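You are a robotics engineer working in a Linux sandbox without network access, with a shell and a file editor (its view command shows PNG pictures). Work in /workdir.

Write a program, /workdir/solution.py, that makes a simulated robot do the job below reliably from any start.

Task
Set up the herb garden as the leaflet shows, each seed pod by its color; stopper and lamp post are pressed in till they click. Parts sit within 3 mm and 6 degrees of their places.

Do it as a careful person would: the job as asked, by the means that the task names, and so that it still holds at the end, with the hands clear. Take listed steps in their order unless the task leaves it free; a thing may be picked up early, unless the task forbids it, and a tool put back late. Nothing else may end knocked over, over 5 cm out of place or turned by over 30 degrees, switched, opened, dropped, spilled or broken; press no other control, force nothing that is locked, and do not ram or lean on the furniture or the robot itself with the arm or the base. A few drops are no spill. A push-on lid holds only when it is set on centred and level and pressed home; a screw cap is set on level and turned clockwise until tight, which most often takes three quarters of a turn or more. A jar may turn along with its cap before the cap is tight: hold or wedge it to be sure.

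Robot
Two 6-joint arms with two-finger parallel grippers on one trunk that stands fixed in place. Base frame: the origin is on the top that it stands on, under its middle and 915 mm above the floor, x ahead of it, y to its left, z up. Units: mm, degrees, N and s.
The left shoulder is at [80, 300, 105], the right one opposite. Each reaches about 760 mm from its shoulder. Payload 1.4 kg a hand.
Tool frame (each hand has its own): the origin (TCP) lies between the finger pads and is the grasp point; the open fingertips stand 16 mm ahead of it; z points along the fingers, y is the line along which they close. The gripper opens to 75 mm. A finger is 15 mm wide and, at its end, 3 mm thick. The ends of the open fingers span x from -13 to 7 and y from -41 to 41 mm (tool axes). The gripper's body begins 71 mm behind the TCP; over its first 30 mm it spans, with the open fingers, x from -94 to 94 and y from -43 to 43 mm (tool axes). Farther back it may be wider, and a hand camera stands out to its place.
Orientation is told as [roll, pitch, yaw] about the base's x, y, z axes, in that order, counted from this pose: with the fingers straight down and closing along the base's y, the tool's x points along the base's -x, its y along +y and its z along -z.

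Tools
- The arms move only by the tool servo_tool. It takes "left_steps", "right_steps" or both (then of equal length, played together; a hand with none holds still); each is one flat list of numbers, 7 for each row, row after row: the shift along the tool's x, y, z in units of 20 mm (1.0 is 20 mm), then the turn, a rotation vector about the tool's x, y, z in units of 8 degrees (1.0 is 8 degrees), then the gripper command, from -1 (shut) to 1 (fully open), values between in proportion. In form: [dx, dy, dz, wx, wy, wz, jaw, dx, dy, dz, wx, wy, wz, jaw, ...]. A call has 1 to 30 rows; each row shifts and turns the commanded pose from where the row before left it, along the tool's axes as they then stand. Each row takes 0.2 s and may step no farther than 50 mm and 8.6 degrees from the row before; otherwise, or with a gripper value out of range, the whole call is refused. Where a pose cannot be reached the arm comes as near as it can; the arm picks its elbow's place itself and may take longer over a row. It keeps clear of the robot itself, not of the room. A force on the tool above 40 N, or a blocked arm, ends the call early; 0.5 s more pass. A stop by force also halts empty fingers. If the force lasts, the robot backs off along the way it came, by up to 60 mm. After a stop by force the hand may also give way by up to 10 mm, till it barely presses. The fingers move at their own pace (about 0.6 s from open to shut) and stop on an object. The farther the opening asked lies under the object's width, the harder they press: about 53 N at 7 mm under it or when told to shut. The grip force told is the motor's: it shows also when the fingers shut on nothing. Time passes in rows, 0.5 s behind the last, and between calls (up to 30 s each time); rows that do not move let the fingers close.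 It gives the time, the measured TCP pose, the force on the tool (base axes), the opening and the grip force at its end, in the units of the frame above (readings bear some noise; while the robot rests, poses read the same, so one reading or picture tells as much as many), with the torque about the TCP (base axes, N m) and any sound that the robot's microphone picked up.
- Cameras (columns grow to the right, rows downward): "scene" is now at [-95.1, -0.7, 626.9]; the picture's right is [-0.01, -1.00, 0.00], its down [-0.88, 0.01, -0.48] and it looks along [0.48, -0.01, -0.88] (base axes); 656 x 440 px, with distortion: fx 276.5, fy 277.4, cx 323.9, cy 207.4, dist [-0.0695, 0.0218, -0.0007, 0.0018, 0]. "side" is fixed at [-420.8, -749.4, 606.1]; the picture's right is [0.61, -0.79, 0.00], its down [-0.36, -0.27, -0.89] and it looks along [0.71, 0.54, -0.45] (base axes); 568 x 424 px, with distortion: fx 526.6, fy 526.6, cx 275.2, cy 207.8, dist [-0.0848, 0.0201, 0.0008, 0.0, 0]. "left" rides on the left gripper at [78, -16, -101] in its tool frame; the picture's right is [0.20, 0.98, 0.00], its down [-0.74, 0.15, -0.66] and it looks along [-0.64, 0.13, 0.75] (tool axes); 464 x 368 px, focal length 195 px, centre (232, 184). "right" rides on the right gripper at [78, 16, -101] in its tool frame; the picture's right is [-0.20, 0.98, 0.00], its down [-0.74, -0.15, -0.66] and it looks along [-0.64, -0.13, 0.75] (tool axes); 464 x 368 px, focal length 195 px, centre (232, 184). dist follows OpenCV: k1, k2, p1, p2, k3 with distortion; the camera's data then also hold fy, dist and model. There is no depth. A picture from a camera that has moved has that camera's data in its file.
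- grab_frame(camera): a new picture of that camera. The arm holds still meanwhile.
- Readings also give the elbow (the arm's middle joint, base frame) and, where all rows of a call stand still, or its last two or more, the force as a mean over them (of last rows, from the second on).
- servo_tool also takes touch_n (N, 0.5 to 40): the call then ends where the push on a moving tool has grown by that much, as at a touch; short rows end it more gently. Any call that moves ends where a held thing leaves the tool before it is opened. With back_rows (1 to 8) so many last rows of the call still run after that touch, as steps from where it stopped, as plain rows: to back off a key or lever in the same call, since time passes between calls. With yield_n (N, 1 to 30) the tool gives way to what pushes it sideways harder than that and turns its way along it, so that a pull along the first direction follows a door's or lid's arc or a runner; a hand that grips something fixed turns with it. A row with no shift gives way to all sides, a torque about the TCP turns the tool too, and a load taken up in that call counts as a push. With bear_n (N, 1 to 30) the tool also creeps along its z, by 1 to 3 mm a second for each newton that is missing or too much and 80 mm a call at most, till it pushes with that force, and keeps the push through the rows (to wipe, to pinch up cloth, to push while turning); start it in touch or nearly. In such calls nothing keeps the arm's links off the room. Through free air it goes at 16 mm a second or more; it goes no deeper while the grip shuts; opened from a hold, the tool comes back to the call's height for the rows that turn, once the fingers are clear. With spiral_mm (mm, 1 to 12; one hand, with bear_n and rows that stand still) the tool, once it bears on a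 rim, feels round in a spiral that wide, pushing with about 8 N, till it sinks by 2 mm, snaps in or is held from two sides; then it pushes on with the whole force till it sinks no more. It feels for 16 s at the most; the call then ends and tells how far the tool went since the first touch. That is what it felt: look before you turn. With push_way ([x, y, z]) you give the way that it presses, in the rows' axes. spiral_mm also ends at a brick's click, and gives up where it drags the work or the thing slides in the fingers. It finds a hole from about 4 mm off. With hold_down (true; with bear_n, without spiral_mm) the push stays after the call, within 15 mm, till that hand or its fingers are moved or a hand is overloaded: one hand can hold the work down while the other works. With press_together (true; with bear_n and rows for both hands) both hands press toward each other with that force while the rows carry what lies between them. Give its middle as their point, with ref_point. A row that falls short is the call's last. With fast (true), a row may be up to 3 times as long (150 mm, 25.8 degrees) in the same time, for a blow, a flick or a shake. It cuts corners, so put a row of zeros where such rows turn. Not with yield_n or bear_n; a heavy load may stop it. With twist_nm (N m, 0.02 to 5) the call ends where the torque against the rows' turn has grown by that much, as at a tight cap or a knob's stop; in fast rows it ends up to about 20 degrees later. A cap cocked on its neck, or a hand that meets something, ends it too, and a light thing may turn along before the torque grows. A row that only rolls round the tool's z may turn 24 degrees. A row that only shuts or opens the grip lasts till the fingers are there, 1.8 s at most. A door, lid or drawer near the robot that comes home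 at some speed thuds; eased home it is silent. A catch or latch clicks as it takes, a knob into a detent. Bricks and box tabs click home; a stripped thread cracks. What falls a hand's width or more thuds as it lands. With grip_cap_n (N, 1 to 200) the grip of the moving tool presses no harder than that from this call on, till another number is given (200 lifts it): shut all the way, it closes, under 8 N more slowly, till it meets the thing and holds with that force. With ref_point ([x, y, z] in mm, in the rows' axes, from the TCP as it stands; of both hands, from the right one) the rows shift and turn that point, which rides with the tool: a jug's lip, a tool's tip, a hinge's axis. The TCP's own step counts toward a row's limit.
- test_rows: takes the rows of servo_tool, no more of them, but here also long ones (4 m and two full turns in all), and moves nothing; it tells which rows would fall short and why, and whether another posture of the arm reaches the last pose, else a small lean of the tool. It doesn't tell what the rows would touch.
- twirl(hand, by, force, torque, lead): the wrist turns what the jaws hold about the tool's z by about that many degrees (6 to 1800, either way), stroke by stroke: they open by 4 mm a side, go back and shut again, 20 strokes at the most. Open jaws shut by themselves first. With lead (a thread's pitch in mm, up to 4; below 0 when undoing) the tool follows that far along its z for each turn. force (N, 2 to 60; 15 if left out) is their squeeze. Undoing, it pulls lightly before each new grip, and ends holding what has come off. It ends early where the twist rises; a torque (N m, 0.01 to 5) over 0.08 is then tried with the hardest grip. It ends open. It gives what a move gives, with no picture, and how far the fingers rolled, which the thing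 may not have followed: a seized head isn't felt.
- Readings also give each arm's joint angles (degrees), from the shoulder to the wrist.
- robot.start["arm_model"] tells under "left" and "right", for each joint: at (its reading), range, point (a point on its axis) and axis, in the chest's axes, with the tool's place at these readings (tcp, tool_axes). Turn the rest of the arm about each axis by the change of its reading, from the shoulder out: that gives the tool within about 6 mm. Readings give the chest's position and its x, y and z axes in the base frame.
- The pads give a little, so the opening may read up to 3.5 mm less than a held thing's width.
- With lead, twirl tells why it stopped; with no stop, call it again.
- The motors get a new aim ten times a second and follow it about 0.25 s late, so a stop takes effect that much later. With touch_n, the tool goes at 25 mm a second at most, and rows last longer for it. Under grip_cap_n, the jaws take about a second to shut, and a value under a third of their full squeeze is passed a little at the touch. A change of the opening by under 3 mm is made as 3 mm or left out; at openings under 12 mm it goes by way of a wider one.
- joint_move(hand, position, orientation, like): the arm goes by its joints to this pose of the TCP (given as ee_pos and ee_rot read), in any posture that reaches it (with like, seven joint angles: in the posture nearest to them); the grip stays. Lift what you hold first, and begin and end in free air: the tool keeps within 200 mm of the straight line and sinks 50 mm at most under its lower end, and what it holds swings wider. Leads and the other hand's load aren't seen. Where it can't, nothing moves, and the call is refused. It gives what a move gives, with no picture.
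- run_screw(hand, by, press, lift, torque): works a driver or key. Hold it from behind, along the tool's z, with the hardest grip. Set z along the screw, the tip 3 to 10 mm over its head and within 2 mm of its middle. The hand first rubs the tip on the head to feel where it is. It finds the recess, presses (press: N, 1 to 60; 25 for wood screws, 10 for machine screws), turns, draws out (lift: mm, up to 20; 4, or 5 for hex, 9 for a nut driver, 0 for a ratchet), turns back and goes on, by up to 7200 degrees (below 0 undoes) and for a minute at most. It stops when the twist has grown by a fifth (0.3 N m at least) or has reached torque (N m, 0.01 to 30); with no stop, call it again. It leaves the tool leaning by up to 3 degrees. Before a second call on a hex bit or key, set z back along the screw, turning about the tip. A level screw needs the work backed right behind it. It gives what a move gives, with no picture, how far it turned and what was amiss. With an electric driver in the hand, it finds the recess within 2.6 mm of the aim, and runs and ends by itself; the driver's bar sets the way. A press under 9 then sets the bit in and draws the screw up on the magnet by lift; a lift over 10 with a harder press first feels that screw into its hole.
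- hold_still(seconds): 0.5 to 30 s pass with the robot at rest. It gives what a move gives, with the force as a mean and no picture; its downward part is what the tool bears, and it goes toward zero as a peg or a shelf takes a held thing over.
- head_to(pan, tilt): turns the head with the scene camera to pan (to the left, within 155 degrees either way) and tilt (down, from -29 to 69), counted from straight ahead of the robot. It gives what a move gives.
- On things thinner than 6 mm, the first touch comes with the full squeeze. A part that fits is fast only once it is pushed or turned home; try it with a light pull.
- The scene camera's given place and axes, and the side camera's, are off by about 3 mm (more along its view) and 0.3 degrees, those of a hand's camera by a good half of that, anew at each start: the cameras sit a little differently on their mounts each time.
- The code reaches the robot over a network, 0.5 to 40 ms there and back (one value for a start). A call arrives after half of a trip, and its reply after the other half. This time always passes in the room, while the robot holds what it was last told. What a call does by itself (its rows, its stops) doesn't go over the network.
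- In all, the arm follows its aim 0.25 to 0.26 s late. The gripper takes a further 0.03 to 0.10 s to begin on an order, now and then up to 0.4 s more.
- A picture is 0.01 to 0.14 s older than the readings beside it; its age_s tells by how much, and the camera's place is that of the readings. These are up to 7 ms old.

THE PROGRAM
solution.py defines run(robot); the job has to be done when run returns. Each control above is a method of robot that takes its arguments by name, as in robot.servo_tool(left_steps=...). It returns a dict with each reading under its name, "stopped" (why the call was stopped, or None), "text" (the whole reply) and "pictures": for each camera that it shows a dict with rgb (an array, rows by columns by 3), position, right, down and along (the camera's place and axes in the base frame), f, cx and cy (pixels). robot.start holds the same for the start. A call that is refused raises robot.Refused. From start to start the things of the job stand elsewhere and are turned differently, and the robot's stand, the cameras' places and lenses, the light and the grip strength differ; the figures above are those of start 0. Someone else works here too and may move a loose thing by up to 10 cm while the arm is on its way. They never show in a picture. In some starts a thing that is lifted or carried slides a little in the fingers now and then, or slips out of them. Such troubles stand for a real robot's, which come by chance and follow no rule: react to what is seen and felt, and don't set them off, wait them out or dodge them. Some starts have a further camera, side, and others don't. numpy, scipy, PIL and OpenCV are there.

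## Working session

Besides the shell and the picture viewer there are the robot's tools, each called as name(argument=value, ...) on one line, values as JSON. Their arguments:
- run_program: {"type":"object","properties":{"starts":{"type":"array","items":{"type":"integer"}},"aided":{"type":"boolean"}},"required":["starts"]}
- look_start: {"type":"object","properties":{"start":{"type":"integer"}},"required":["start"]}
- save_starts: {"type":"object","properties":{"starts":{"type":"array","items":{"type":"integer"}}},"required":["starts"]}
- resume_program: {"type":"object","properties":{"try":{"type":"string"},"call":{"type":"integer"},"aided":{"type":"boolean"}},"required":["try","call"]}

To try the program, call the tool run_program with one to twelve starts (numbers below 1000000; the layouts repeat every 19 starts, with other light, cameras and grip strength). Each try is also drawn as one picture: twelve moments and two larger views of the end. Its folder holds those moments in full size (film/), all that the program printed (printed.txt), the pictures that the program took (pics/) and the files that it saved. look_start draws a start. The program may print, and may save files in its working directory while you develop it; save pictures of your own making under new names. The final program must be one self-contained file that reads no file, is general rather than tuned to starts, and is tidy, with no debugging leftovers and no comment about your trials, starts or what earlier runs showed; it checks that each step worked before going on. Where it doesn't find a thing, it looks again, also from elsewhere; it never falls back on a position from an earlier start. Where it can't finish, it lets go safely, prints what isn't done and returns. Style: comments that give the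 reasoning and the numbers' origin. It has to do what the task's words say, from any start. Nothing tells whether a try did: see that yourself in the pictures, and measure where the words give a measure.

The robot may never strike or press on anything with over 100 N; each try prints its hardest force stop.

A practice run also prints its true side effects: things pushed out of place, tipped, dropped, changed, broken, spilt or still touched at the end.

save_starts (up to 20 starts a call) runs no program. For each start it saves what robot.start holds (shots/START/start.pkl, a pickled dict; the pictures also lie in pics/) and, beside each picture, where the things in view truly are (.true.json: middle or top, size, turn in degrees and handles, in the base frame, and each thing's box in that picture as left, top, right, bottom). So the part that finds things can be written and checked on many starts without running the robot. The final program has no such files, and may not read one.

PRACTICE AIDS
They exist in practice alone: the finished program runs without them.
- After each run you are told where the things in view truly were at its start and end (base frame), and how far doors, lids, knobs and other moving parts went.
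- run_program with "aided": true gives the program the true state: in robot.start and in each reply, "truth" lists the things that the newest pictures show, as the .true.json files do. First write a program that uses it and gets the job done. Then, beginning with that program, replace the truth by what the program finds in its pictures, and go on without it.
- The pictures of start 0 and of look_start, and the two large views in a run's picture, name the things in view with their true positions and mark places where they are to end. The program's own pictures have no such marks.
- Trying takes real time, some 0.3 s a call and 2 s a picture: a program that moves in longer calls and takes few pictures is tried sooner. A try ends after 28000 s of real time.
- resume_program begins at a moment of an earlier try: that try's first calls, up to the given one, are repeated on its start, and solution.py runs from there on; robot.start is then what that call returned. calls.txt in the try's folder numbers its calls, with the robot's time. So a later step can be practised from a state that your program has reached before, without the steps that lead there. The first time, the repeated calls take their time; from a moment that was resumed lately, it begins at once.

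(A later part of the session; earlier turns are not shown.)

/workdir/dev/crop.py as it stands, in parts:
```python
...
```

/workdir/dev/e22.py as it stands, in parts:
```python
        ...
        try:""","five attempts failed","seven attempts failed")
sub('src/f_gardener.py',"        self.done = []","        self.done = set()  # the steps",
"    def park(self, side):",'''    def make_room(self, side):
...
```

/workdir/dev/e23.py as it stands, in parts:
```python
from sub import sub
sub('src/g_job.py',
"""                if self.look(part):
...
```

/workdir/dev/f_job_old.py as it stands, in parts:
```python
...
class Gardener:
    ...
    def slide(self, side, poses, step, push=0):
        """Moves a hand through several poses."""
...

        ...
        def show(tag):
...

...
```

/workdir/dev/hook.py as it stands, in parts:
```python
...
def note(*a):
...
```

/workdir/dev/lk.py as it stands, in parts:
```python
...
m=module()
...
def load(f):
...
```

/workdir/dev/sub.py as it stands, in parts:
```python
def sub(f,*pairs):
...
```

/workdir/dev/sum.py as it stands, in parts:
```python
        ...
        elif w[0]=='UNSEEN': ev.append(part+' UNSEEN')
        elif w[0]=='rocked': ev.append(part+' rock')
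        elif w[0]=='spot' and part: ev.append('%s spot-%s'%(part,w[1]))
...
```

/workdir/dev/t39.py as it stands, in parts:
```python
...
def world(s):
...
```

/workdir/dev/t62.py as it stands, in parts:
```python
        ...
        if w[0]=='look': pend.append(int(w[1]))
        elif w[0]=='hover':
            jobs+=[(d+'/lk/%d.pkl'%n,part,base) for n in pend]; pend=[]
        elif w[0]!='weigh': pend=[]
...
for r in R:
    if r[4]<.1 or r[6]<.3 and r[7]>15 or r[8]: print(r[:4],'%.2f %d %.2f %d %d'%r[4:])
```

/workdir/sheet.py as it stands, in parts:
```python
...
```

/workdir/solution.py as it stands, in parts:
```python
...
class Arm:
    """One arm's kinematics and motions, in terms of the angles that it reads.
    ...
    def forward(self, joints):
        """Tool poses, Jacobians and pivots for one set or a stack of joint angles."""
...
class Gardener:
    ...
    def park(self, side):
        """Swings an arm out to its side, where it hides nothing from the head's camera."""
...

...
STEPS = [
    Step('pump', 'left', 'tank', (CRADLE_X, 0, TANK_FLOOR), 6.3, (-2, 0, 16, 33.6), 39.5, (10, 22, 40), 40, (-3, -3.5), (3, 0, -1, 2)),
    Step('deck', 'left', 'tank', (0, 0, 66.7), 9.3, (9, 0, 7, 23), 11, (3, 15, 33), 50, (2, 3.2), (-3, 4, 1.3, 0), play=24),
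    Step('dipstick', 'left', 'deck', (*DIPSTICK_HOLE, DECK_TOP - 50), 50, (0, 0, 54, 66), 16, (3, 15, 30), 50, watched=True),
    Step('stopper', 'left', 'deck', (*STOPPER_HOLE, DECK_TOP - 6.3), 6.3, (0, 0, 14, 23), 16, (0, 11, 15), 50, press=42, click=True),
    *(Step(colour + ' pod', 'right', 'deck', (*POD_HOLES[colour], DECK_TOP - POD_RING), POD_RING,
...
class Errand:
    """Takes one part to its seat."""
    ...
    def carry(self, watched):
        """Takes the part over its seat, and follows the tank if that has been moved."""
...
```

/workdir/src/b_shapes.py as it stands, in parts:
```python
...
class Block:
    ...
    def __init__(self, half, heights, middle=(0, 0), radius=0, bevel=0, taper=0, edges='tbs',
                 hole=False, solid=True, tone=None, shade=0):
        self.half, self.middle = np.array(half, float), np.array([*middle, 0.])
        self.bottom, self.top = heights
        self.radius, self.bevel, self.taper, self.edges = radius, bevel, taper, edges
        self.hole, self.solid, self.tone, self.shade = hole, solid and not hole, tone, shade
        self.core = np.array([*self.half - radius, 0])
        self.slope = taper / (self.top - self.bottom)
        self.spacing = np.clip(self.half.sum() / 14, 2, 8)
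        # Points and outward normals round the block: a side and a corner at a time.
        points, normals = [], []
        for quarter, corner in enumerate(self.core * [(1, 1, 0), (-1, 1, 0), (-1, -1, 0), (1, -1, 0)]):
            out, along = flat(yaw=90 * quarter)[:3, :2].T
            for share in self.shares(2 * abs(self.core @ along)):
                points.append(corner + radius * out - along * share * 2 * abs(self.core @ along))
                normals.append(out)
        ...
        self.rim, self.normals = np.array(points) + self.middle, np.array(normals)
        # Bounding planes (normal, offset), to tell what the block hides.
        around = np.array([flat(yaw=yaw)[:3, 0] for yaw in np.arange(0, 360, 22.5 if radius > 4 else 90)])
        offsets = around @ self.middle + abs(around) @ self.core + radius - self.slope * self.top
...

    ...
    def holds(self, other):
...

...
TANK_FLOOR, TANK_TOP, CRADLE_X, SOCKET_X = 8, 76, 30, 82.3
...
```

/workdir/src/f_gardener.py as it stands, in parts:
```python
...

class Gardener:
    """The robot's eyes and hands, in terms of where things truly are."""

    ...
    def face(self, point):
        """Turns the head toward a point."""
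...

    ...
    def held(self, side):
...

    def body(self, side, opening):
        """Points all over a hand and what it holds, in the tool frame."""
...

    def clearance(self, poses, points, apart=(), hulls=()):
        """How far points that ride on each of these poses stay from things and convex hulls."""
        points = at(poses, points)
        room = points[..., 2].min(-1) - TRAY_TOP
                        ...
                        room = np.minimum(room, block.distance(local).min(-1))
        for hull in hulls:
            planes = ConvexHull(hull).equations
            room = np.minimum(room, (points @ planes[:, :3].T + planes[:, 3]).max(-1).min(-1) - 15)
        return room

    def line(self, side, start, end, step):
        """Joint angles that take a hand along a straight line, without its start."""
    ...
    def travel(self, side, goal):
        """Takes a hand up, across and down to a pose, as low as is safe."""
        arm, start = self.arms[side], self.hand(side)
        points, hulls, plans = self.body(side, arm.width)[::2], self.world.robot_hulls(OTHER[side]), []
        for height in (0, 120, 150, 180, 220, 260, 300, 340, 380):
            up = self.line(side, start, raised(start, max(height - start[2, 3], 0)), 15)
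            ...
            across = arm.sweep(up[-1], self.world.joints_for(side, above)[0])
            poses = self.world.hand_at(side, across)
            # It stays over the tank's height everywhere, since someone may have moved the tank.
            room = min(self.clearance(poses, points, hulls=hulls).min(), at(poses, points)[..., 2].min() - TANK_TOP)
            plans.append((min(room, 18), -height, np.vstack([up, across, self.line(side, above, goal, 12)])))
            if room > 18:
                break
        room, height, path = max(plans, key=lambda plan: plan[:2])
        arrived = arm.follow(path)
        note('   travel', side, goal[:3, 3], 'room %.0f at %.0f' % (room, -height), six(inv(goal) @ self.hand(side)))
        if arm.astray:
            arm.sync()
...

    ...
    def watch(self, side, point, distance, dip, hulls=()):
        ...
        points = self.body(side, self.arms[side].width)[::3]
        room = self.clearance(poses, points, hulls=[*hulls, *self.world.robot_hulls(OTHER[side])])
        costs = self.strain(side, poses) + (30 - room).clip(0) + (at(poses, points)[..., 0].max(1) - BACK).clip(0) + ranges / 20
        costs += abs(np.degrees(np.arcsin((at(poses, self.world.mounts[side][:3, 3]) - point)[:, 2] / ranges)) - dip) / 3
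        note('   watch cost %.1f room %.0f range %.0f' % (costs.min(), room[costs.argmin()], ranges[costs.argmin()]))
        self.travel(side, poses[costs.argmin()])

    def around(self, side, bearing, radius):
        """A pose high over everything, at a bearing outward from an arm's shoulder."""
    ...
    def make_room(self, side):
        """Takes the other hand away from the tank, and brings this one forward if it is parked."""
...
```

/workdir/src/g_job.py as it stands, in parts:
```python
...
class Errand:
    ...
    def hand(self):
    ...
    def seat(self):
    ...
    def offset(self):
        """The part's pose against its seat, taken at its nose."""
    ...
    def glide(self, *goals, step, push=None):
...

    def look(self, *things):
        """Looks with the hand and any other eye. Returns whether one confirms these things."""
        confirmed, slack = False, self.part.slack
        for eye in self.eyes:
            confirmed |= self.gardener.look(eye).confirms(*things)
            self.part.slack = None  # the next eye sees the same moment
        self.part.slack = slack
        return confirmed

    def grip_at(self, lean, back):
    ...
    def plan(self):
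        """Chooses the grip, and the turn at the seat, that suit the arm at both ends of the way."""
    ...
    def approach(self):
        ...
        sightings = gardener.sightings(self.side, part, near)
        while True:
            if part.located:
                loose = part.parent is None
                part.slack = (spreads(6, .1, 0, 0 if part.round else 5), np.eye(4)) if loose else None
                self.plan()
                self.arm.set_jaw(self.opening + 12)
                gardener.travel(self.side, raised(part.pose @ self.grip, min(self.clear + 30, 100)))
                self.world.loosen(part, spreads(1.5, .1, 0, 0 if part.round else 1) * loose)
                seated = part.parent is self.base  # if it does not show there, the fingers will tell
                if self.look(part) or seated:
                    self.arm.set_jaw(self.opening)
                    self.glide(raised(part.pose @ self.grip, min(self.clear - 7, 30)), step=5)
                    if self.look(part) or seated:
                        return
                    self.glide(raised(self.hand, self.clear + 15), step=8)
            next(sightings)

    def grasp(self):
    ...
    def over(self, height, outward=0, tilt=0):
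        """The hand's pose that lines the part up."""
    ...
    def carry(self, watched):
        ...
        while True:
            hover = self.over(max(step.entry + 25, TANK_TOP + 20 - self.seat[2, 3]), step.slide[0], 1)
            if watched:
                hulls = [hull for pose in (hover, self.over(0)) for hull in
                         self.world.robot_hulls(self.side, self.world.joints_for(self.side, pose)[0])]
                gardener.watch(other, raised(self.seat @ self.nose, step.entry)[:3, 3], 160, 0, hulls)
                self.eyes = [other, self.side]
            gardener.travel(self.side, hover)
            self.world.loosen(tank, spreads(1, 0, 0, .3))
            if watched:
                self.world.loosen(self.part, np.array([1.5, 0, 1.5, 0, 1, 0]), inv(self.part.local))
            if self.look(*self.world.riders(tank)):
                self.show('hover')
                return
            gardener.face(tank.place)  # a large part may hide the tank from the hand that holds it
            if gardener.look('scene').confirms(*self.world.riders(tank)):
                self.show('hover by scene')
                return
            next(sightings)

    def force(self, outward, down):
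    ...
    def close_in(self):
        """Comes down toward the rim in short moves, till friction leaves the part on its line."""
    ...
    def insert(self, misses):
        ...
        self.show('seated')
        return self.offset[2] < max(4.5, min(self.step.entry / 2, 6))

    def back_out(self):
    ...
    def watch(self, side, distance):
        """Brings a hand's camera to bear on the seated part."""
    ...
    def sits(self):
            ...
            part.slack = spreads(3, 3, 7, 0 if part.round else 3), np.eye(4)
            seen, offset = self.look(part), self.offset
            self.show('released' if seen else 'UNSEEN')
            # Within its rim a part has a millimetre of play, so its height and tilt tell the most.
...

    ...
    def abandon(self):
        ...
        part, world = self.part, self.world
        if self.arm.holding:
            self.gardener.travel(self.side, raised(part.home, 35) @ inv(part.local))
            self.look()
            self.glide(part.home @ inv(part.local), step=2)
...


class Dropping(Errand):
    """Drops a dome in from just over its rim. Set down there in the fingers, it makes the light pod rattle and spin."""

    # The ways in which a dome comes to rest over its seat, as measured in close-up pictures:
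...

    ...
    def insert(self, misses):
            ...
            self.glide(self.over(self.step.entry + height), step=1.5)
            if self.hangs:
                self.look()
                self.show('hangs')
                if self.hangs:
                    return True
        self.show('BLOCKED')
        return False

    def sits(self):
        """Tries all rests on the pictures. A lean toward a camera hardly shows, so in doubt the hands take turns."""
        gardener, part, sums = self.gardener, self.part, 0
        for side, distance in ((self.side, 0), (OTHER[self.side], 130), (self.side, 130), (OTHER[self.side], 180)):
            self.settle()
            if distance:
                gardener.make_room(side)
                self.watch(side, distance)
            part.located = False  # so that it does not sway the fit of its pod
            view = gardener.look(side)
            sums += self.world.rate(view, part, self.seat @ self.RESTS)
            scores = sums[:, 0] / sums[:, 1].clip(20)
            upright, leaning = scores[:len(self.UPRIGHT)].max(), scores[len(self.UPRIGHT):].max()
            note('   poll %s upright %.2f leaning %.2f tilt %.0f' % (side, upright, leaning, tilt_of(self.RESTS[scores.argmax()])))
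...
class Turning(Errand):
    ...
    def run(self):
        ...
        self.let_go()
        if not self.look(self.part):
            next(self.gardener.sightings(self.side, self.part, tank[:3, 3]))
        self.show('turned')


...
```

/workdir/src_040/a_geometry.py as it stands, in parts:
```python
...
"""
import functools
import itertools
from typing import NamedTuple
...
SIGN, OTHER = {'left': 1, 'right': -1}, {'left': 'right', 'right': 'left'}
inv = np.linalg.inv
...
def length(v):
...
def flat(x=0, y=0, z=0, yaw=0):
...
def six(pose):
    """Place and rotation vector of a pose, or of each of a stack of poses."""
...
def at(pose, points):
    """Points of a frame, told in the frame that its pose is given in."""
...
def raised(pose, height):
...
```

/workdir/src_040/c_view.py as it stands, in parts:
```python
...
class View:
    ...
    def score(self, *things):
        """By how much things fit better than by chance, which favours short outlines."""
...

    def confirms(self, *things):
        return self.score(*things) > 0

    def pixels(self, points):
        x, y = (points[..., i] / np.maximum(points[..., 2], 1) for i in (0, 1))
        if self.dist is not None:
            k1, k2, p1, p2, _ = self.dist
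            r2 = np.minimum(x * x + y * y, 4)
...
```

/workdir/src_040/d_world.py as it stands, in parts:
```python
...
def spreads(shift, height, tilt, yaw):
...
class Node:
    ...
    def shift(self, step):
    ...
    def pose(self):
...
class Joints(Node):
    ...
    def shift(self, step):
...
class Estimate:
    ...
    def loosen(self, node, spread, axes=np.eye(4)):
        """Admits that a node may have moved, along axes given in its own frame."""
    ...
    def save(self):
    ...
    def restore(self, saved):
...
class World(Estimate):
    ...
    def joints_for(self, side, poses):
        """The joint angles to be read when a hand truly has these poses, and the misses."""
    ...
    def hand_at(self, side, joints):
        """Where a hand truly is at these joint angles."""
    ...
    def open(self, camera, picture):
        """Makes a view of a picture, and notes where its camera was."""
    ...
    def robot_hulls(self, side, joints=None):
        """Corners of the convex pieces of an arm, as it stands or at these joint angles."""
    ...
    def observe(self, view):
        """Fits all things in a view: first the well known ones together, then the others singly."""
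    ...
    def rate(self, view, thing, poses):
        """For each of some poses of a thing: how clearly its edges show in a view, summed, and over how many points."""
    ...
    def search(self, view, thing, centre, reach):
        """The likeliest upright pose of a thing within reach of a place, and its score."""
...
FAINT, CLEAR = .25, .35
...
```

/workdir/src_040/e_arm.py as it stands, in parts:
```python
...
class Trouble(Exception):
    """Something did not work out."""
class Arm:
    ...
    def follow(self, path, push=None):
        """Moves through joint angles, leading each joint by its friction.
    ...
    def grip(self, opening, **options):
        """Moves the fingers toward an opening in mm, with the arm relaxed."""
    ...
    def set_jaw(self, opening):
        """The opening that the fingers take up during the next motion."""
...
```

```bash
cd /workdir/dev; python - <<'E'
from lk import *
for n in (150,152,159):
    try: g,cam,pic,truth=load('042_start200:%d'%n)
    except Exception as e: print(n,e); continue
    print(n,[(x['name'][:5],x['centre'],x['tilt']) for x in truth if x['centre'][1]<-250 and x['centre'][1]>-440 and 'hood' not in x['name']])
    v=g.world.open(cam,pic); g.world.observe(v); print('   belief',m.six(g.world['purple pod'].pose),'hand',g.hand('right')[:3,3])
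E
cd ..; ls runs/042_start200/lk | sort -n | sed -n '48,56p' | tr '\n' ' '; python dev/crop.py 042_start200 3 464 0,0,1,1 150 152 160
```

```text
150 [('basil', [254.0, -431.0, 33.0], 0), ('clear', [305.0, -306.0, 23.0], 0), ('clear', [311.0, -365.0, 23.0], 0), ('dill ', [243.0, -311.0, 33.0], 0), ('clear', [316.0, -425.0, 23.0], 0), ('thyme', [248.0, -371.0, 33.0], 0)]
   belief [ 248.3 -373.     9.1   -0.2    0.     5.1] hand [ 241.9 -373.7  120.3]
152 [('basil', [254.0, -431.0, 33.0], 0), ('clear', [305.0, -306.0, 23.0], 0), ('clear', [311.0, -365.0, 23.0], 0), ('dill ', [243.0, -311.0, 33.0], 0), ('clear', [316.0, -425.0, 23.0], 0), ('thyme', [275.0, -385.0, 33.0], 0)]
      weigh purple pod -0.36 -> 0.46
   belief [ 275.1 -386.9    9.    -0.1    0.1    5.1] hand [ 243.3 -375.1   79.5]
159 list index out of range
162.pkl 164.pkl 167.pkl 169.pkl 171.pkl 173.pkl 175.pkl 177.pkl 182.pkl 
```

View /workdir/v/a.png

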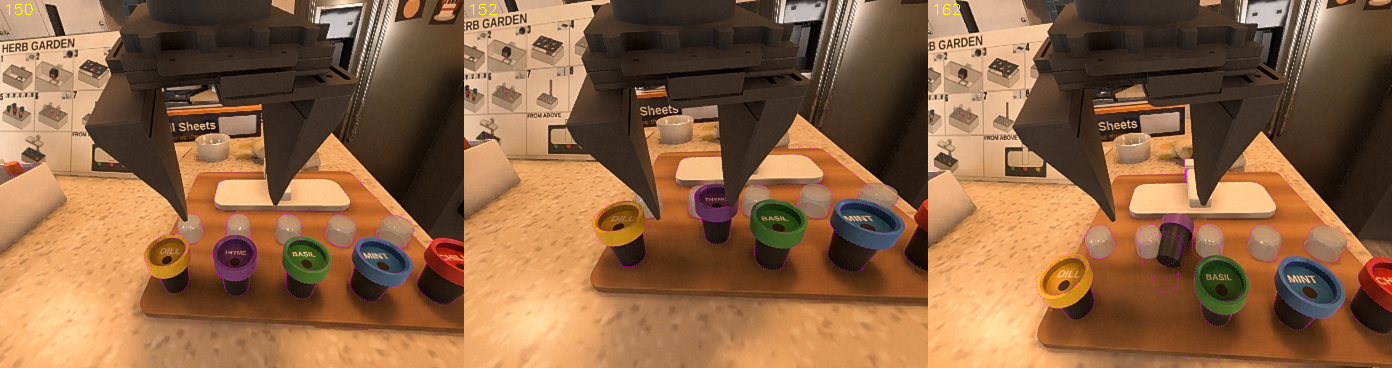

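```bash
cd /workdir; python - <<'E'
import glob,re,numpy as np,collections
S=collections.defaultdict(list)
for f in glob.glob('runs/04[12]*/out.txt')+glob.glob('runs/03[47]*/out.txt'):
    last=None
    for l in open(f):
        w=l.split()
        if not w: continue
        if w[0]=='==': part='pod' if w[2]=='pod' else w[1]; last=None
        if w[0]=='seated': last=np.array(re.search(r'\[(.*?)\]',l).group(1).split(),float)
        if w[0]=='released' and last is not None: S[part].append(last); last=None
for k,v in S.items():
    v=np.array(v); print(k,len(v),'xy max %.1f'%np.hypot(v[:,0],v[:,1]).max(),'z',v[:,2].min(),v[:,2].max(),'ang max %.1f'%np.linalg.norm(v[:,3:],axis=1).max())
E
cd dev; cat > t64.py <<'E'
from lk import *
import io
# scan of the post along its length
for run in sys.argv[1:]:
  for d in sorted(glob.glob('/workdir/runs/%s*'%run)):
    part='';ns=[]
    for l in open(d+'/out.txt'):
        w=l.split()
        if w and w[0]=='==': part=w[1]
        if part=='post' and w and w[0]=='look' and 'post' in w[3:]: ns.append(int(w[1]))
    out=[]
    for n in ns[:5]:
        m._out=io.StringIO(); g,cam,pic,truth=load(d+'/lk/%d.pkl'%n); w=g.world; v=w.open(cam,pic); w.observe(v); p=w['post']
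        if p.parent is not w.hands['left']: continue
        sh=np.arange(-40,6.1,1.); s=w.rate(v,p,[p.pose@m.flat(z=z) for z in sh]); gain=s[:,0]-.25*s[:,1]; gain-=gain[abs(sh)<=2].max()
        far=np.where(sh<-4,gain,-99)
        out.append('%s %d:%.1f'%(cam[0],sh[far.argmax()],far.max()))
    print(d[-8:],' | '.join(out))
E
time python t64.py 041
```

```text
pump 42 xy max 5.5 z -1.6 0.8 ang max 3.4
deck 42 xy max 1.9 z -0.8 1.4 ang max 0.8
dipstick 42 xy max 3.4 z -3.2 5.0 ang max 0.9
pod 205 xy max 2.0 z -1.7 3.8 ang max 2.2
hood 29 xy max 2.6 z -2.0 3.4 ang max 3.0
dome 58 xy max 4.9 z -11.6 2.9 ang max 8.0
start200 
start201 l -12:4.3 | r -5:-4.2 | l -5:-2.9 | r -8:-3.7 | l -14:1.5
start202 l -11:4.1 | r -9:-2.7 | l -10:-3.6 | r -8:-3.2 | l -14:-3.6
start203 l -7:-4.2 | r -5:-2.6 | l -5:-3.9 | r -8:0.9 | l -17:2.2
start204 l -11:4.5 | r -27:-2.0 | l -28:-2.0 | r -9:-1.9 | l -14:-4.5
start205 l -12:1.4 | l -5:-3.0 | l -9:-5.3
start206 l -5:-0.1 | r -19:-4.3 | l -6:-3.6 | r -6:-3.2 | l -12:-3.9
start207 l -9:2.0 | r -6:-1.9 | l -7:-2.5 | r -5:-1.6 | l -12:-3.2
start208 l -25:6.3 | r -27:3.8 | l -25:11.2 | r -19:1.2 | l -26:6.0
start209 
start210 
start211 l -10:2.8 | r -5:-2.6 | l -6:-2.9 | r -5:-3.0 | l -11:-4.1
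real	0m42.280s
user	0m58.634s
sys	0m0.413s
```

```bash
cd /workdir; PYTHONPATH=/workdir/dev:$PYTHONPATH python - <<'E'
from sub import sub
sub('src/c_view.py',
'''    def confirms(self, *things):
        return self.score(*things) > 0
''','''    def confirms(self, *things):
        return self.score(*things) > 0

    def refutes(self, *things):
        """Whether things fit badly although enough of their outlines is in sight."""
        return sum(self.fits[thing][1] for thing in things if thing in self.fits) > 20 and not self.confirms(*things)
''')
sub('src/f_gardener.py',
'''class Gardener:
''','''def gap(poses, points, hulls):
    """How far points that ride on each of these poses stay from convex hulls, less 15 mm for the arms' errors."""
    planes = [ConvexHull(hull).equations for hull in hulls]
    return np.min([(at(poses, points) @ sides[:, :3].T + sides[:, 3]).max(-1).min(-1) for sides in planes], 0) - 15


class Gardener:
''',
'''    def clearance(self, poses, points, apart=(), hulls=()):
        """How far points that ride on each of these poses stay from things and convex hulls."""
''','''    def bulk(self, side, joints):
        """Corners of the convex pieces of an arm at these joint angles, and of what it holds."""
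        hand, hulls = self.world.hand_at(side, joints), self.world.robot_hulls(side, joints)
        return hulls + [at(hand @ thing.local, block.corners) for thing in self.held(side) for block in thing.blocks]

    def clearance(self, poses, points, apart=()):
        """How far points that ride on each of these poses stay from the things that stand around."""
''',
'''        for hull in hulls:
            planes = ConvexHull(hull).equations
            room = np.minimum(room, (points @ planes[:, :3].T + planes[:, 3]).max(-1).min(-1) - 15)
''','',
'''        arm, start = self.arms[side], self.hand(side)
        points, hulls, plans = self.body(side, arm.width)[::2], self.world.robot_hulls(OTHER[side]), []
''','''        arm, start, plans = self.arms[side], self.hand(side), []
        points, hulls = self.body(side, arm.width)[::2], self.bulk(OTHER[side], arm.partner.joints)
''',
'''            poses = self.world.hand_at(side, across)
            # It stays over the tank's height everywhere, since someone may have moved the tank.
            room = min(self.clearance(poses, points, hulls=hulls).min(), at(poses, points)[..., 2].min() - TANK_TOP)
            plans.append((min(room, 18), -height, np.vstack([up, across, self.line(side, above, goal, 12)])))
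            if room > 18:
                break
        room, height, path = max(plans, key=lambda plan: plan[:2])
        arrived = arm.follow(path)
        note('   travel', side, goal[:3, 3], 'room %.0f at %.0f' % (room, -height), six(inv(goal) @ self.hand(side)))
''','''            path = np.vstack([up, across, self.line(side, above, goal, 12)])
            # A load may slide down in the fingers. The way stays over the tank's height everywhere,
            # since someone may have moved the tank.
            poses = raised(self.world.hand_at(side, across), -10 * bool(arm.holding))
            rooms = np.array([self.clearance(poses, points).min(), at(poses, points)[..., 2].min() - TANK_TOP,
                              gap(self.world.hand_at(side, path), points, hulls).min()])
            plans.append((length((18 - rooms).clip(0)) + height / 200, path))
            note('      way', height, rooms) if rooms.min() < 18 and height > 290 else 0
            if rooms.min() > 18:
                break
        arrived = arm.follow(min(plans, key=lambda plan: plan[0])[1])
        note('   travel', side, goal[:3, 3], 'cost %.1f of %d' % (min(plan[0] for plan in plans), len(plans)), six(inv(goal) @ self.hand(side)))
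''',
'''        room = self.clearance(poses, points, hulls=[*hulls, *self.world.robot_hulls(OTHER[side])])
''','''        hulls = [*hulls, *self.bulk(OTHER[side], self.arms[side].partner.joints)]
        room = np.minimum(self.clearance(poses, points), gap(poses, points, hulls))
''')
sub('src/b_shapes.py',
'''        # Bounding planes (normal, offset), to tell what the block hides.
''','''        self.corners = self.middle + list(itertools.product(*zip(-self.half, self.half), heights))
        # Bounding planes (normal, offset), to tell what the block hides.
''')
sub('src/g_job.py',
'''    def look(self, *things):
        """Looks with the hand and any other eye. Returns whether one confirms these things."""
        confirmed, slack = False, self.part.slack
        for eye in self.eyes:
            confirmed |= self.gardener.look(eye).confirms(*things)
            self.part.slack = None  # the next eye sees the same moment
        self.part.slack = slack
        return confirmed
''','''    def look(self):
        """Looks with the hand and any other eye. Returns the views."""
        views, slack = [], self.part.slack
        for eye in self.eyes:
            views.append(self.gardener.look(eye))
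            self.part.slack = None  # the next eye sees the same moment
        self.part.slack = slack
        return views

    def sees_part(self):
        """Looks. Returns whether an eye confirms the part."""
        return any(view.confirms(self.part) for view in self.look())
''',
'''        while True:
            if part.located:
                loose = part.parent is None
                part.slack = (spreads(6, .1, 0, 0 if part.round else 5), np.eye(4)) if loose else None
                self.plan()
                self.arm.set_jaw(self.opening + 12)
                gardener.travel(self.side, raised(part.pose @ self.grip, min(self.clear + 30, 100)))
                self.world.loosen(part, spreads(1.5, .1, 0, 0 if part.round else 1) * loose)
                seated = part.parent is self.base  # if it does not show there, the fingers will tell
                if self.look(part) or seated:
                    self.arm.set_jaw(self.opening)
                    self.glide(raised(part.pose @ self.grip, min(self.clear - 7, 30)), step=5)
                    if self.look(part) or seated:
                        return
                    self.glide(raised(self.hand, self.clear + 15), step=8)
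            next(sightings)
''','''        seen = part.located
        for _ in range(16):
            if not seen:
                next(sightings)
            loose, planned = part.parent is None, part.pose
            seated = part.parent is self.base  # if it does not show there, the fingers will tell
            part.slack = (spreads(6, .1, 0, 0 if part.round else 5), np.eye(4)) if loose else None
            self.plan()
            self.arm.set_jaw(self.opening + 12)
            gardener.travel(self.side, raised(planned @ self.grip, min(self.clear + 30, 100)))
            self.world.loosen(part, spreads(1.5, .1, 0, 0 if part.round else 1) * loose)
            seen = self.sees_part() or seated
            if seen and length((part.pose - planned)[:3, 3]) < 12:
                planned = part.pose
                self.arm.set_jaw(self.opening)
                self.glide(raised(planned @ self.grip, min(self.clear - 7, 30)), step=5)
                seen = self.sees_part() or seated
                if seen and length((part.pose - planned)[:3, 3]) < 5:  # from farther aside a finger would topple it
                    return
                self.glide(raised(self.hand, self.clear + 15), step=8)
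            note('   again' if seen else '   lost')
        raise Trouble('it keeps moving')
''',
'''            hover = self.over(max(step.entry + 25, TANK_TOP + 20 - self.seat[2, 3]), step.slide[0], 1)
            if watched:
                hulls = [hull for pose in (hover, self.over(0)) for hull in
                         self.world.robot_hulls(self.side, self.world.joints_for(self.side, pose)[0])]
                gardener.watch(other, raised(self.seat @ self.nose, step.entry)[:3, 3], 160, 0, hulls)
                self.eyes = [other, self.side]
            gardener.travel(self.side, hover)
            self.world.loosen(tank, spreads(1, 0, 0, .3))
            if watched:
                self.world.loosen(self.part, np.array([1.5, 0, 1.5, 0, 1, 0]), inv(self.part.local))
            if self.look(*self.world.riders(tank)):
                self.show('hover')
                return
            gardener.face(tank.place)  # a large part may hide the tank from the hand that holds it
            if gardener.look('scene').confirms(*self.world.riders(tank)):
                self.show('hover by scene')
                return
            next(sightings)
''','''            height = max(step.entry + (35 if step.part == 'post' else 25), TANK_TOP + 20 - self.seat[2, 3])
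            gardener.travel(self.side, self.over(height, step.slide[0], 1))
            if watched:
                lowered = gardener.bulk(self.side, self.world.joints_for(self.side, self.over(0))[0])
                gardener.watch(other, raised(self.seat @ self.nose, step.entry)[:3, 3], 160, 0, lowered)
                self.eyes = [other, self.side]
                self.world.loosen(self.part, np.array([1.5, 0, 1.5, 0, 1, 0]), inv(self.part.local))
            if self.sees_tank():
                self.show('hover')
                return
            next(sightings)

    def sees_tank(self):
        """Looks. Returns whether the tank shows where it is thought to be, or close by."""
        world, tank = self.world, self.world['tank']
        world.loosen(tank, spreads(1, 0, 0, .3))
        before, views, riders = world.save(), self.look(), world.riders(tank)
        # One eye can be fooled by a shift along its line of sight, so none may disagree.
        found = any(view.confirms(*riders) for view in views) and not any(view.refutes(*riders) for view in views)
        if not found:
            world.restore(before)
        if self.step.part == 'post':
            self.gauge(views)
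        if not found:  # a large part may also hide the tank from the hand that holds it
            note('   ask the head')
            self.gardener.face(tank.place)
            found = self.gardener.look('scene').confirms(*riders)
        return found

    def gauge(self, views):
        """Finds the ends of a long part, whose sides look the same however far it has slid along them."""
        shifts = np.arange(-40., 21)
        sums = sum(self.world.rate(view, self.part, [self.part.pose @ flat(z=z) for z in shifts]) for view in views)
        gains = sums[:, 0] - FAINT * sums[:, 1]
        note('   gauge %d gain %.1f' % (shifts[gains.argmax()], gains.max() - gains[abs(shifts) < 3].max()))
        if gains.max() > gains[abs(shifts) < 3].max() + 3:  # as much as one end's edge is worth
            self.part.shift([0, 0, shifts[gains.argmax()], 0, 0, 0])
            self.world.loosen(self.part, spreads(0, 1.5, 0, 0))
''',
'''        return self.offset[2] < max(4.5, min(self.step.entry / 2, 6))
''','''        # Too high, it is stuck; too low or too far aside, it has gone down past its seat.
        return -6 < self.offset[2] < np.clip(self.step.entry / 2, 4.5, 6) and length(self.offset[:2]) < 9
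''',
'''            seen, offset = self.look(part), self.offset
''','''            seen, offset = self.sees_part(), self.offset
''',
'''        if self.arm.holding:
            self.gardener.travel(''','''        if self.arm.holding:
            self.gardener.make_room(self.side)
            self.gardener.travel(''',
'''    """Drops a dome in from just over its rim. Set down there in the fingers, it makes the light pod rattle and spin."""
''','''    """Lets a dome go inside its pod's rim, just short of the floor. From higher it bounces; pressed, it springs."""
''',
'''                if self.hangs:
                    return True
        self.show('BLOCKED')
        return False
''','''                if self.hangs:
                    return self.sink()
        self.show('ASTRAY')
        return False

    def sink(self):
        """Lowers the dome past the rim's chamfer. Returns whether it has got there."""
        for _ in range(3):
            self.glide(self.over(1.5), step=1.5, push=0)
            if self.offset[2] < 3.5:
                self.show('IN')
                return True
        self.show('BLOCKED')
        return False

    def let_go(self):
        """Leaves the open fingers round the dome for a moment, as it may set the light pod rattling."""
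        self.arm.grip(self.opening)
        self.gardener.robot.hold_still(seconds=2)
        self.glide(raised(self.hand, self.clear), step=4)
''',
'''        if not self.look(self.part):
''','''        if not self.sees_part():
''')
E
grep -n "self.look(\w\|hulls=" src/*.py; python build.py; grep -h "out of reach" runs/041_start202/out.txt | cut -c1-300; grep -B6 "out of reach" runs/041_start202/out.txt | cut -c1-140
```

```text
src/f_gardener.py:85:            view = self.look(camera)
src/f_gardener.py:186:    def watch(self, side, point, distance, dip, hulls=()):
1919 lines
      text: right hand out of reach, approached as far as the arm can: row 19 (row 19: the arm would meet the robot's body; short by 5.0 mm and 0.0 degrees)
   width 15.7
   look 86 left  | all 0.55
   in hand [-1.6  0.9  0.1  0.6  0.6  0.5]
   glide [-0.5  0.  -1.  -0.  -0.2  0. ] [ 0.5  0.3 -3.1]
   look 88 left dipstick 0.55 | all 0.55
   watch cost 14.3 room 29 range 272
      text: right hand out of reach, approached as far as the arm can: row 19 (row 19: the arm would meet the robot's body; short by 5.0 mm 
```

```bash
cd /workdir; PYTHONPATH=/workdir/dev:$PYTHONPATH python - <<'E'
from sub import sub
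sub('src/c_view.py','''for thing in things if thing in self.fits) > 20 and''','''for thing in things if thing in self.fits) > 40 and''')
sub('src/f_gardener.py',
'''    def watch(self, side, point, distance, dip, hulls=()):
        """Brings a hand to where its camera sees a point from about this far, looking down by dip."""
''','''    def viewpoint(self, side, point, distance, dip, hulls):
        """A pose from which a hand's camera sees a point from about this far, looking down by dip."""
''',
'''        self.travel(side, poses[costs.argmin()])
''','''        return poses[costs.argmin()]

    def watch(self, side, point, distance, dip, hulls=()):
        """Takes an empty hand to a viewpoint, or to another one if it does not get there."""
        for _ in range(3):
            with contextlib.suppress(Trouble):
                return self.travel(side, self.viewpoint(side, point, distance, dip, hulls))
        raise Trouble('the %s hand gets to no viewpoint' % side)
''')
sub('src/a_geometry.py','import functools\n','import contextlib\nimport functools\n')
sub('src/g_job.py',
'''        before, views, riders = world.save(), self.look(), world.riders(tank)
        # One eye can be fooled by a shift along its line of sight, so none may disagree.
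        found = any(view.confirms(*riders) for view in views) and not any(view.refutes(*riders) for view in views)
        if not found:
            world.restore(before)
        if self.step.part == 'post':
            self.gauge(views)
        if not found:  # a large part may also hide the tank from the hand that holds it
            note('   ask the head')
            self.gardener.face(tank.place)
            found = self.gardener.look('scene').confirms(*riders)
        return found
''','''        views, riders = self.look_again(), world.riders(tank)
        if self.step.part == 'post' and views:
            self.gauge(views)
        if any(view.confirms(*riders) for view in views):
            return True
        note('   ask the head')
        self.gardener.face(tank.place)  # a large part may hide the tank from the hand that holds it
        return self.gardener.look('scene').confirms(*riders)
''',
'''    def sees_part(self):
''','''    def look_again(self):
        """Looks, but drops the views if one disagrees on the tank: another can be fooled by a shift along its sight."""
        before, views = self.world.save(), self.look()
        if any(view.refutes(*self.world.riders(self.world['tank'])) for view in views):
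            note('   REFUTED')
            self.world.restore(before)
            return []
        return views

    def sees_part(self):
''',
'''        self.look()
        self.show('seen')
        self.close_in()
''','''        if not self.look_again():
            return False
        self.show('seen')
        self.close_in()
''',
'''        self.look()
        self.show('seated')
''','''        if not self.look_again():
            return False
        self.show('seated')
''',
'''        self.look()
        self.show('seen')
        for height in (6, 4,''','''        if not self.look_again():
            return False
        self.show('seen')
        for height in (6, 4,''',
'''            if self.hangs:
                self.look()
                self.show('hangs')
''','''            if self.hangs:
                if not self.look_again():
                    return False
                self.show('hangs')
''')
E
python build.py; cd dev; sed -e "s/w\[0\]=='hover':/w[0] in ('seen','seated'):/" -e "s/jobs+=\[(d+'\/lk\/%d.pkl'%n,part,base) for n in pend\]/jobs+=[(d+'\/lk\/%d.pkl'%n,part+' '+w[0],base) for n in pend if part not in ('pod','dome')]/" -e "s/Pool(6)/Pool(2)/" -e "s/if r\[4\]<.1 or r\[6\]<.3 and r\[7\]>15 or r\[8\]/if r[4]<.06 and r[5]>30/" t62.py > t65.py; time python t65.py 041 037 2>&1 | grep -v "^ *$" | cut -c1-140
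```

```text
1936 lines
('deck seated', 'left') 24 score [0.23, 0.24, 0.3] count [44.0, 68.0] base [0.52, 0.52, 0.58] basecount [44.0, 68.0] weighs 0
('deck seen', 'left') 25 score [-0.9, -0.9, 0.31] count [0.0, 30.0] base [0.54, 0.57, 0.66] basecount [0.0, 30.0] weighs 0
('dipstick seated', 'left') 27 score [0.24, 0.25, 0.32] count [300.0, 320.0] base [0.4, 0.43, 0.51] basecount [199.0, 215.0] weighs 0
('dipstick seated', 'right') 27 score [0.02, 0.09, 0.29] count [15.0, 194.0] base [0.4, 0.45, 0.55] basecount [0.0, 130.0] weighs 0
('dipstick seen', 'left') 33 score [0.33, 0.33, 0.38] count [249.0, 282.0] base [0.52, 0.52, 0.6] basecount [141.0, 173.0] weighs 0
('dipstick seen', 'right') 33 score [0.05, 0.15, 0.28] count [16.0, 202.0] base [0.43, 0.44, 0.54] basecount [0.0, 133.0] weighs 0
('hood seated', 'left') 20 score [-0.29, 0.06, 0.2] count [21.0, 204.0] base [0.06, 0.32, 0.43] basecount [21.0, 87.0] weighs 4
('hood seated', 'right') 20 score [-0.2, 0.2, 0.26] count [141.0, 203.0] base [-0.14, 0.34, 0.49] basecount [40.0, 52.0] weighs 1
('hood seen', 'left') 20 score [0.07, 0.12, 0.22] count [79.0, 233.0] base [0.32, 0.35, 0.46] basecount [64.0, 117.0] weighs 2
('hood seen', 'right') 20 score [-0.28, -0.22, 0.27] count [70.0, 91.0] base [-0.0, 0.04, 0.52] basecount [66.0, 72.0] weighs 0
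('post seen', 'left') 32 score [-0.9, -0.9, 0.34] count [0.0, 114.0] base [0.34, 0.49, 0.52] basecount [0.0, 62.0] weighs 1
('post seen', 'right') 32 score [0.03, 0.15, 0.25] count [46.0, 210.0] base [0.33, 0.34, 0.5] basecount [7.0, 49.0] weighs 6
('pump seated', 'left') 24 score [0.18, 0.2, 0.27] count [81.0, 130.0] base [0.46, 0.48, 0.53] basecount [81.0, 130.0] weighs 0
('pump seated', 'right') 1 score [0.27, 0.27, 0.27] count [51.0, 51.0] base [0.57, 0.57, 0.57] basecount [51.0, 51.0] weighs 0
('pump seen', 'left') 28 score [0.21, 0.24, 0.27] count [144.0, 148.0] base [0.47, 0.49, 0.53] basecount [144.0, 148.0] weighs 0
('pump seen', 'right') 1 score [0.23, 0.23, 0.23] count [59.0, 59.0] base [0.53, 0.53, 0.53] basecount [59.0, 59.0] weighs 1
('stopper seen', 'left') 27 score [0.34, 0.35, 0.38] count [394.0, 465.0] base [0.56, 0.58, 0.61] basecount [317.0, 368.0] weighs 0
('stopper seen', 'right') 2 score [0.32, 0.32, 0.33] count [367.0, 401.0] base [0.52, 0.52, 0.55] basecount [226.0, 264.0] weighs 0
('start202', '487', 'hood seen', 'right') -0.21 96 0.04 71 0
('start202', '502', 'hood seated', 'right') -0.20 392 -0.14 39 0
('start203', '490', 'hood seen', 'right') -0.28 77 -0.00 77 0
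('start205', '423', 'post seen', 'right') 0.03 46 0.79 7 0
real	4m17.960s
user	8m16.783s
sys	0m6.260s
```

```bash
cd /workdir; PYTHONPATH=/workdir/dev:$PYTHONPATH python - <<'E'
from sub import sub
sub('src/c_view.py','''> 40 and not self.confirms(*things)''','''> 40 and self.score(*things) < -.04''')
sub('dev/sum.py',"""        elif w[0]=='rocked':""","""        elif w[0] in('REFUTED','again','lost','ASTRAY','ask') or w[0]=='BLOCKED' and 'dome' in part: ev.append(part+' '+w[0])
        elif w[0]=='gauge' and float(w[3])>0: ev.append(' '.join(w))
        elif w[0]=='travel' and 'cost' in w and float(w[w.index('cost')+1])>8: ev.append(part+' tight'+w[w.index('cost')+1])
        elif w[0]=='rocked':""")
E
python build.py; python -m pyflakes solution.py 2>&1 | head; cd dev; cat > t66.py <<'E'
from lk import *
# dry run of carry's moves on a recorded state
g,cam,pic,truth=load(sys.argv[1]); w=g.world
v=w.open(cam,pic); w.observe(v)
def follow(arm,path,push=None):
    arm.joints=path[-1]; arm.read=arm.pose=arm.forward(arm.joints)[0]; return True
m.Arm.follow=follow
e=m.Errand(g,m.STEPS[int(sys.argv[2])]); e.part=g.held(e.side)[0]; e.grip=np.eye(4)
e.sees_tank=lambda:True; e.show=lambda t:0
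import time;t=time.time();e.carry(True);print(time.time()-t)
e.glide(e.over(0),step=5); g.park(m.OTHER[e.side])
E
python t66.py 041_start202:479 -1; python t66.py 041_start203:482 -1; python t66.py 041_start208:411 -2
```

```text
1936 lines
python3.13: No module named pyflakes
   travel right [258.9  36.8 269.3] cost 1.5 of 7 [-0.5 -0.9  0.2 -0.  -0.  -0. ]
   watch cost 17.6 room 33 range 246
   travel left [373.2 184.7 271.7] cost 0.0 of 1 [ 0.2 -0.   0.  -0.  -0.   0. ]
1.818467378616333
   glide [-0.  -0.1  0.  -0.  -0.  -0. ] [ 0.2  0.1 -4.9]
   travel left [359.9 299.8 300. ] cost 0.0 of 1 [ 0.1 -0.   0.  -0.  -0.   0. ]
   travel right [245.4  40.9 267.4] cost 1.5 of 7 [ 1.  -0.8  0.3 -0.1 -0.2  0. ]
   watch cost 16.8 room 48 range 283
   travel left [368.1 228.6 244. ] cost 0.0 of 1 [ 0.   0.1  0.1 -0.  -0.  -0. ]
2.0379796028137207
   glide [ 0. -0.  0. -0. -0.  0.] [ 0.6  0.6 -5.3]
   travel left [360.  300.1 300. ] cost 0.0 of 1 [ 0.  0.  0. -0. -0. -0.]
   travel left [334.5  59.4 235.2] cost 1.3 of 6 [-1.3 -0.2  0.7  0.1  0.2  0.3]
   watch cost 16.6 room 43 range 299
   travel right [ 319.2 -136.5   99.3] cost 0.6 of 2 [-0.   0.1  0.2  0.  -0.   0. ]
1.5676045417785645
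   glide [-0.1 -0.   0.1  0.   0.   0. ] [-4.  -2.2 -4.4]
   travel right [ 359.9 -300.   300. ] cost 0.6 of 2 [-0.   0.   0.1  0.  -0.   0. ]
```

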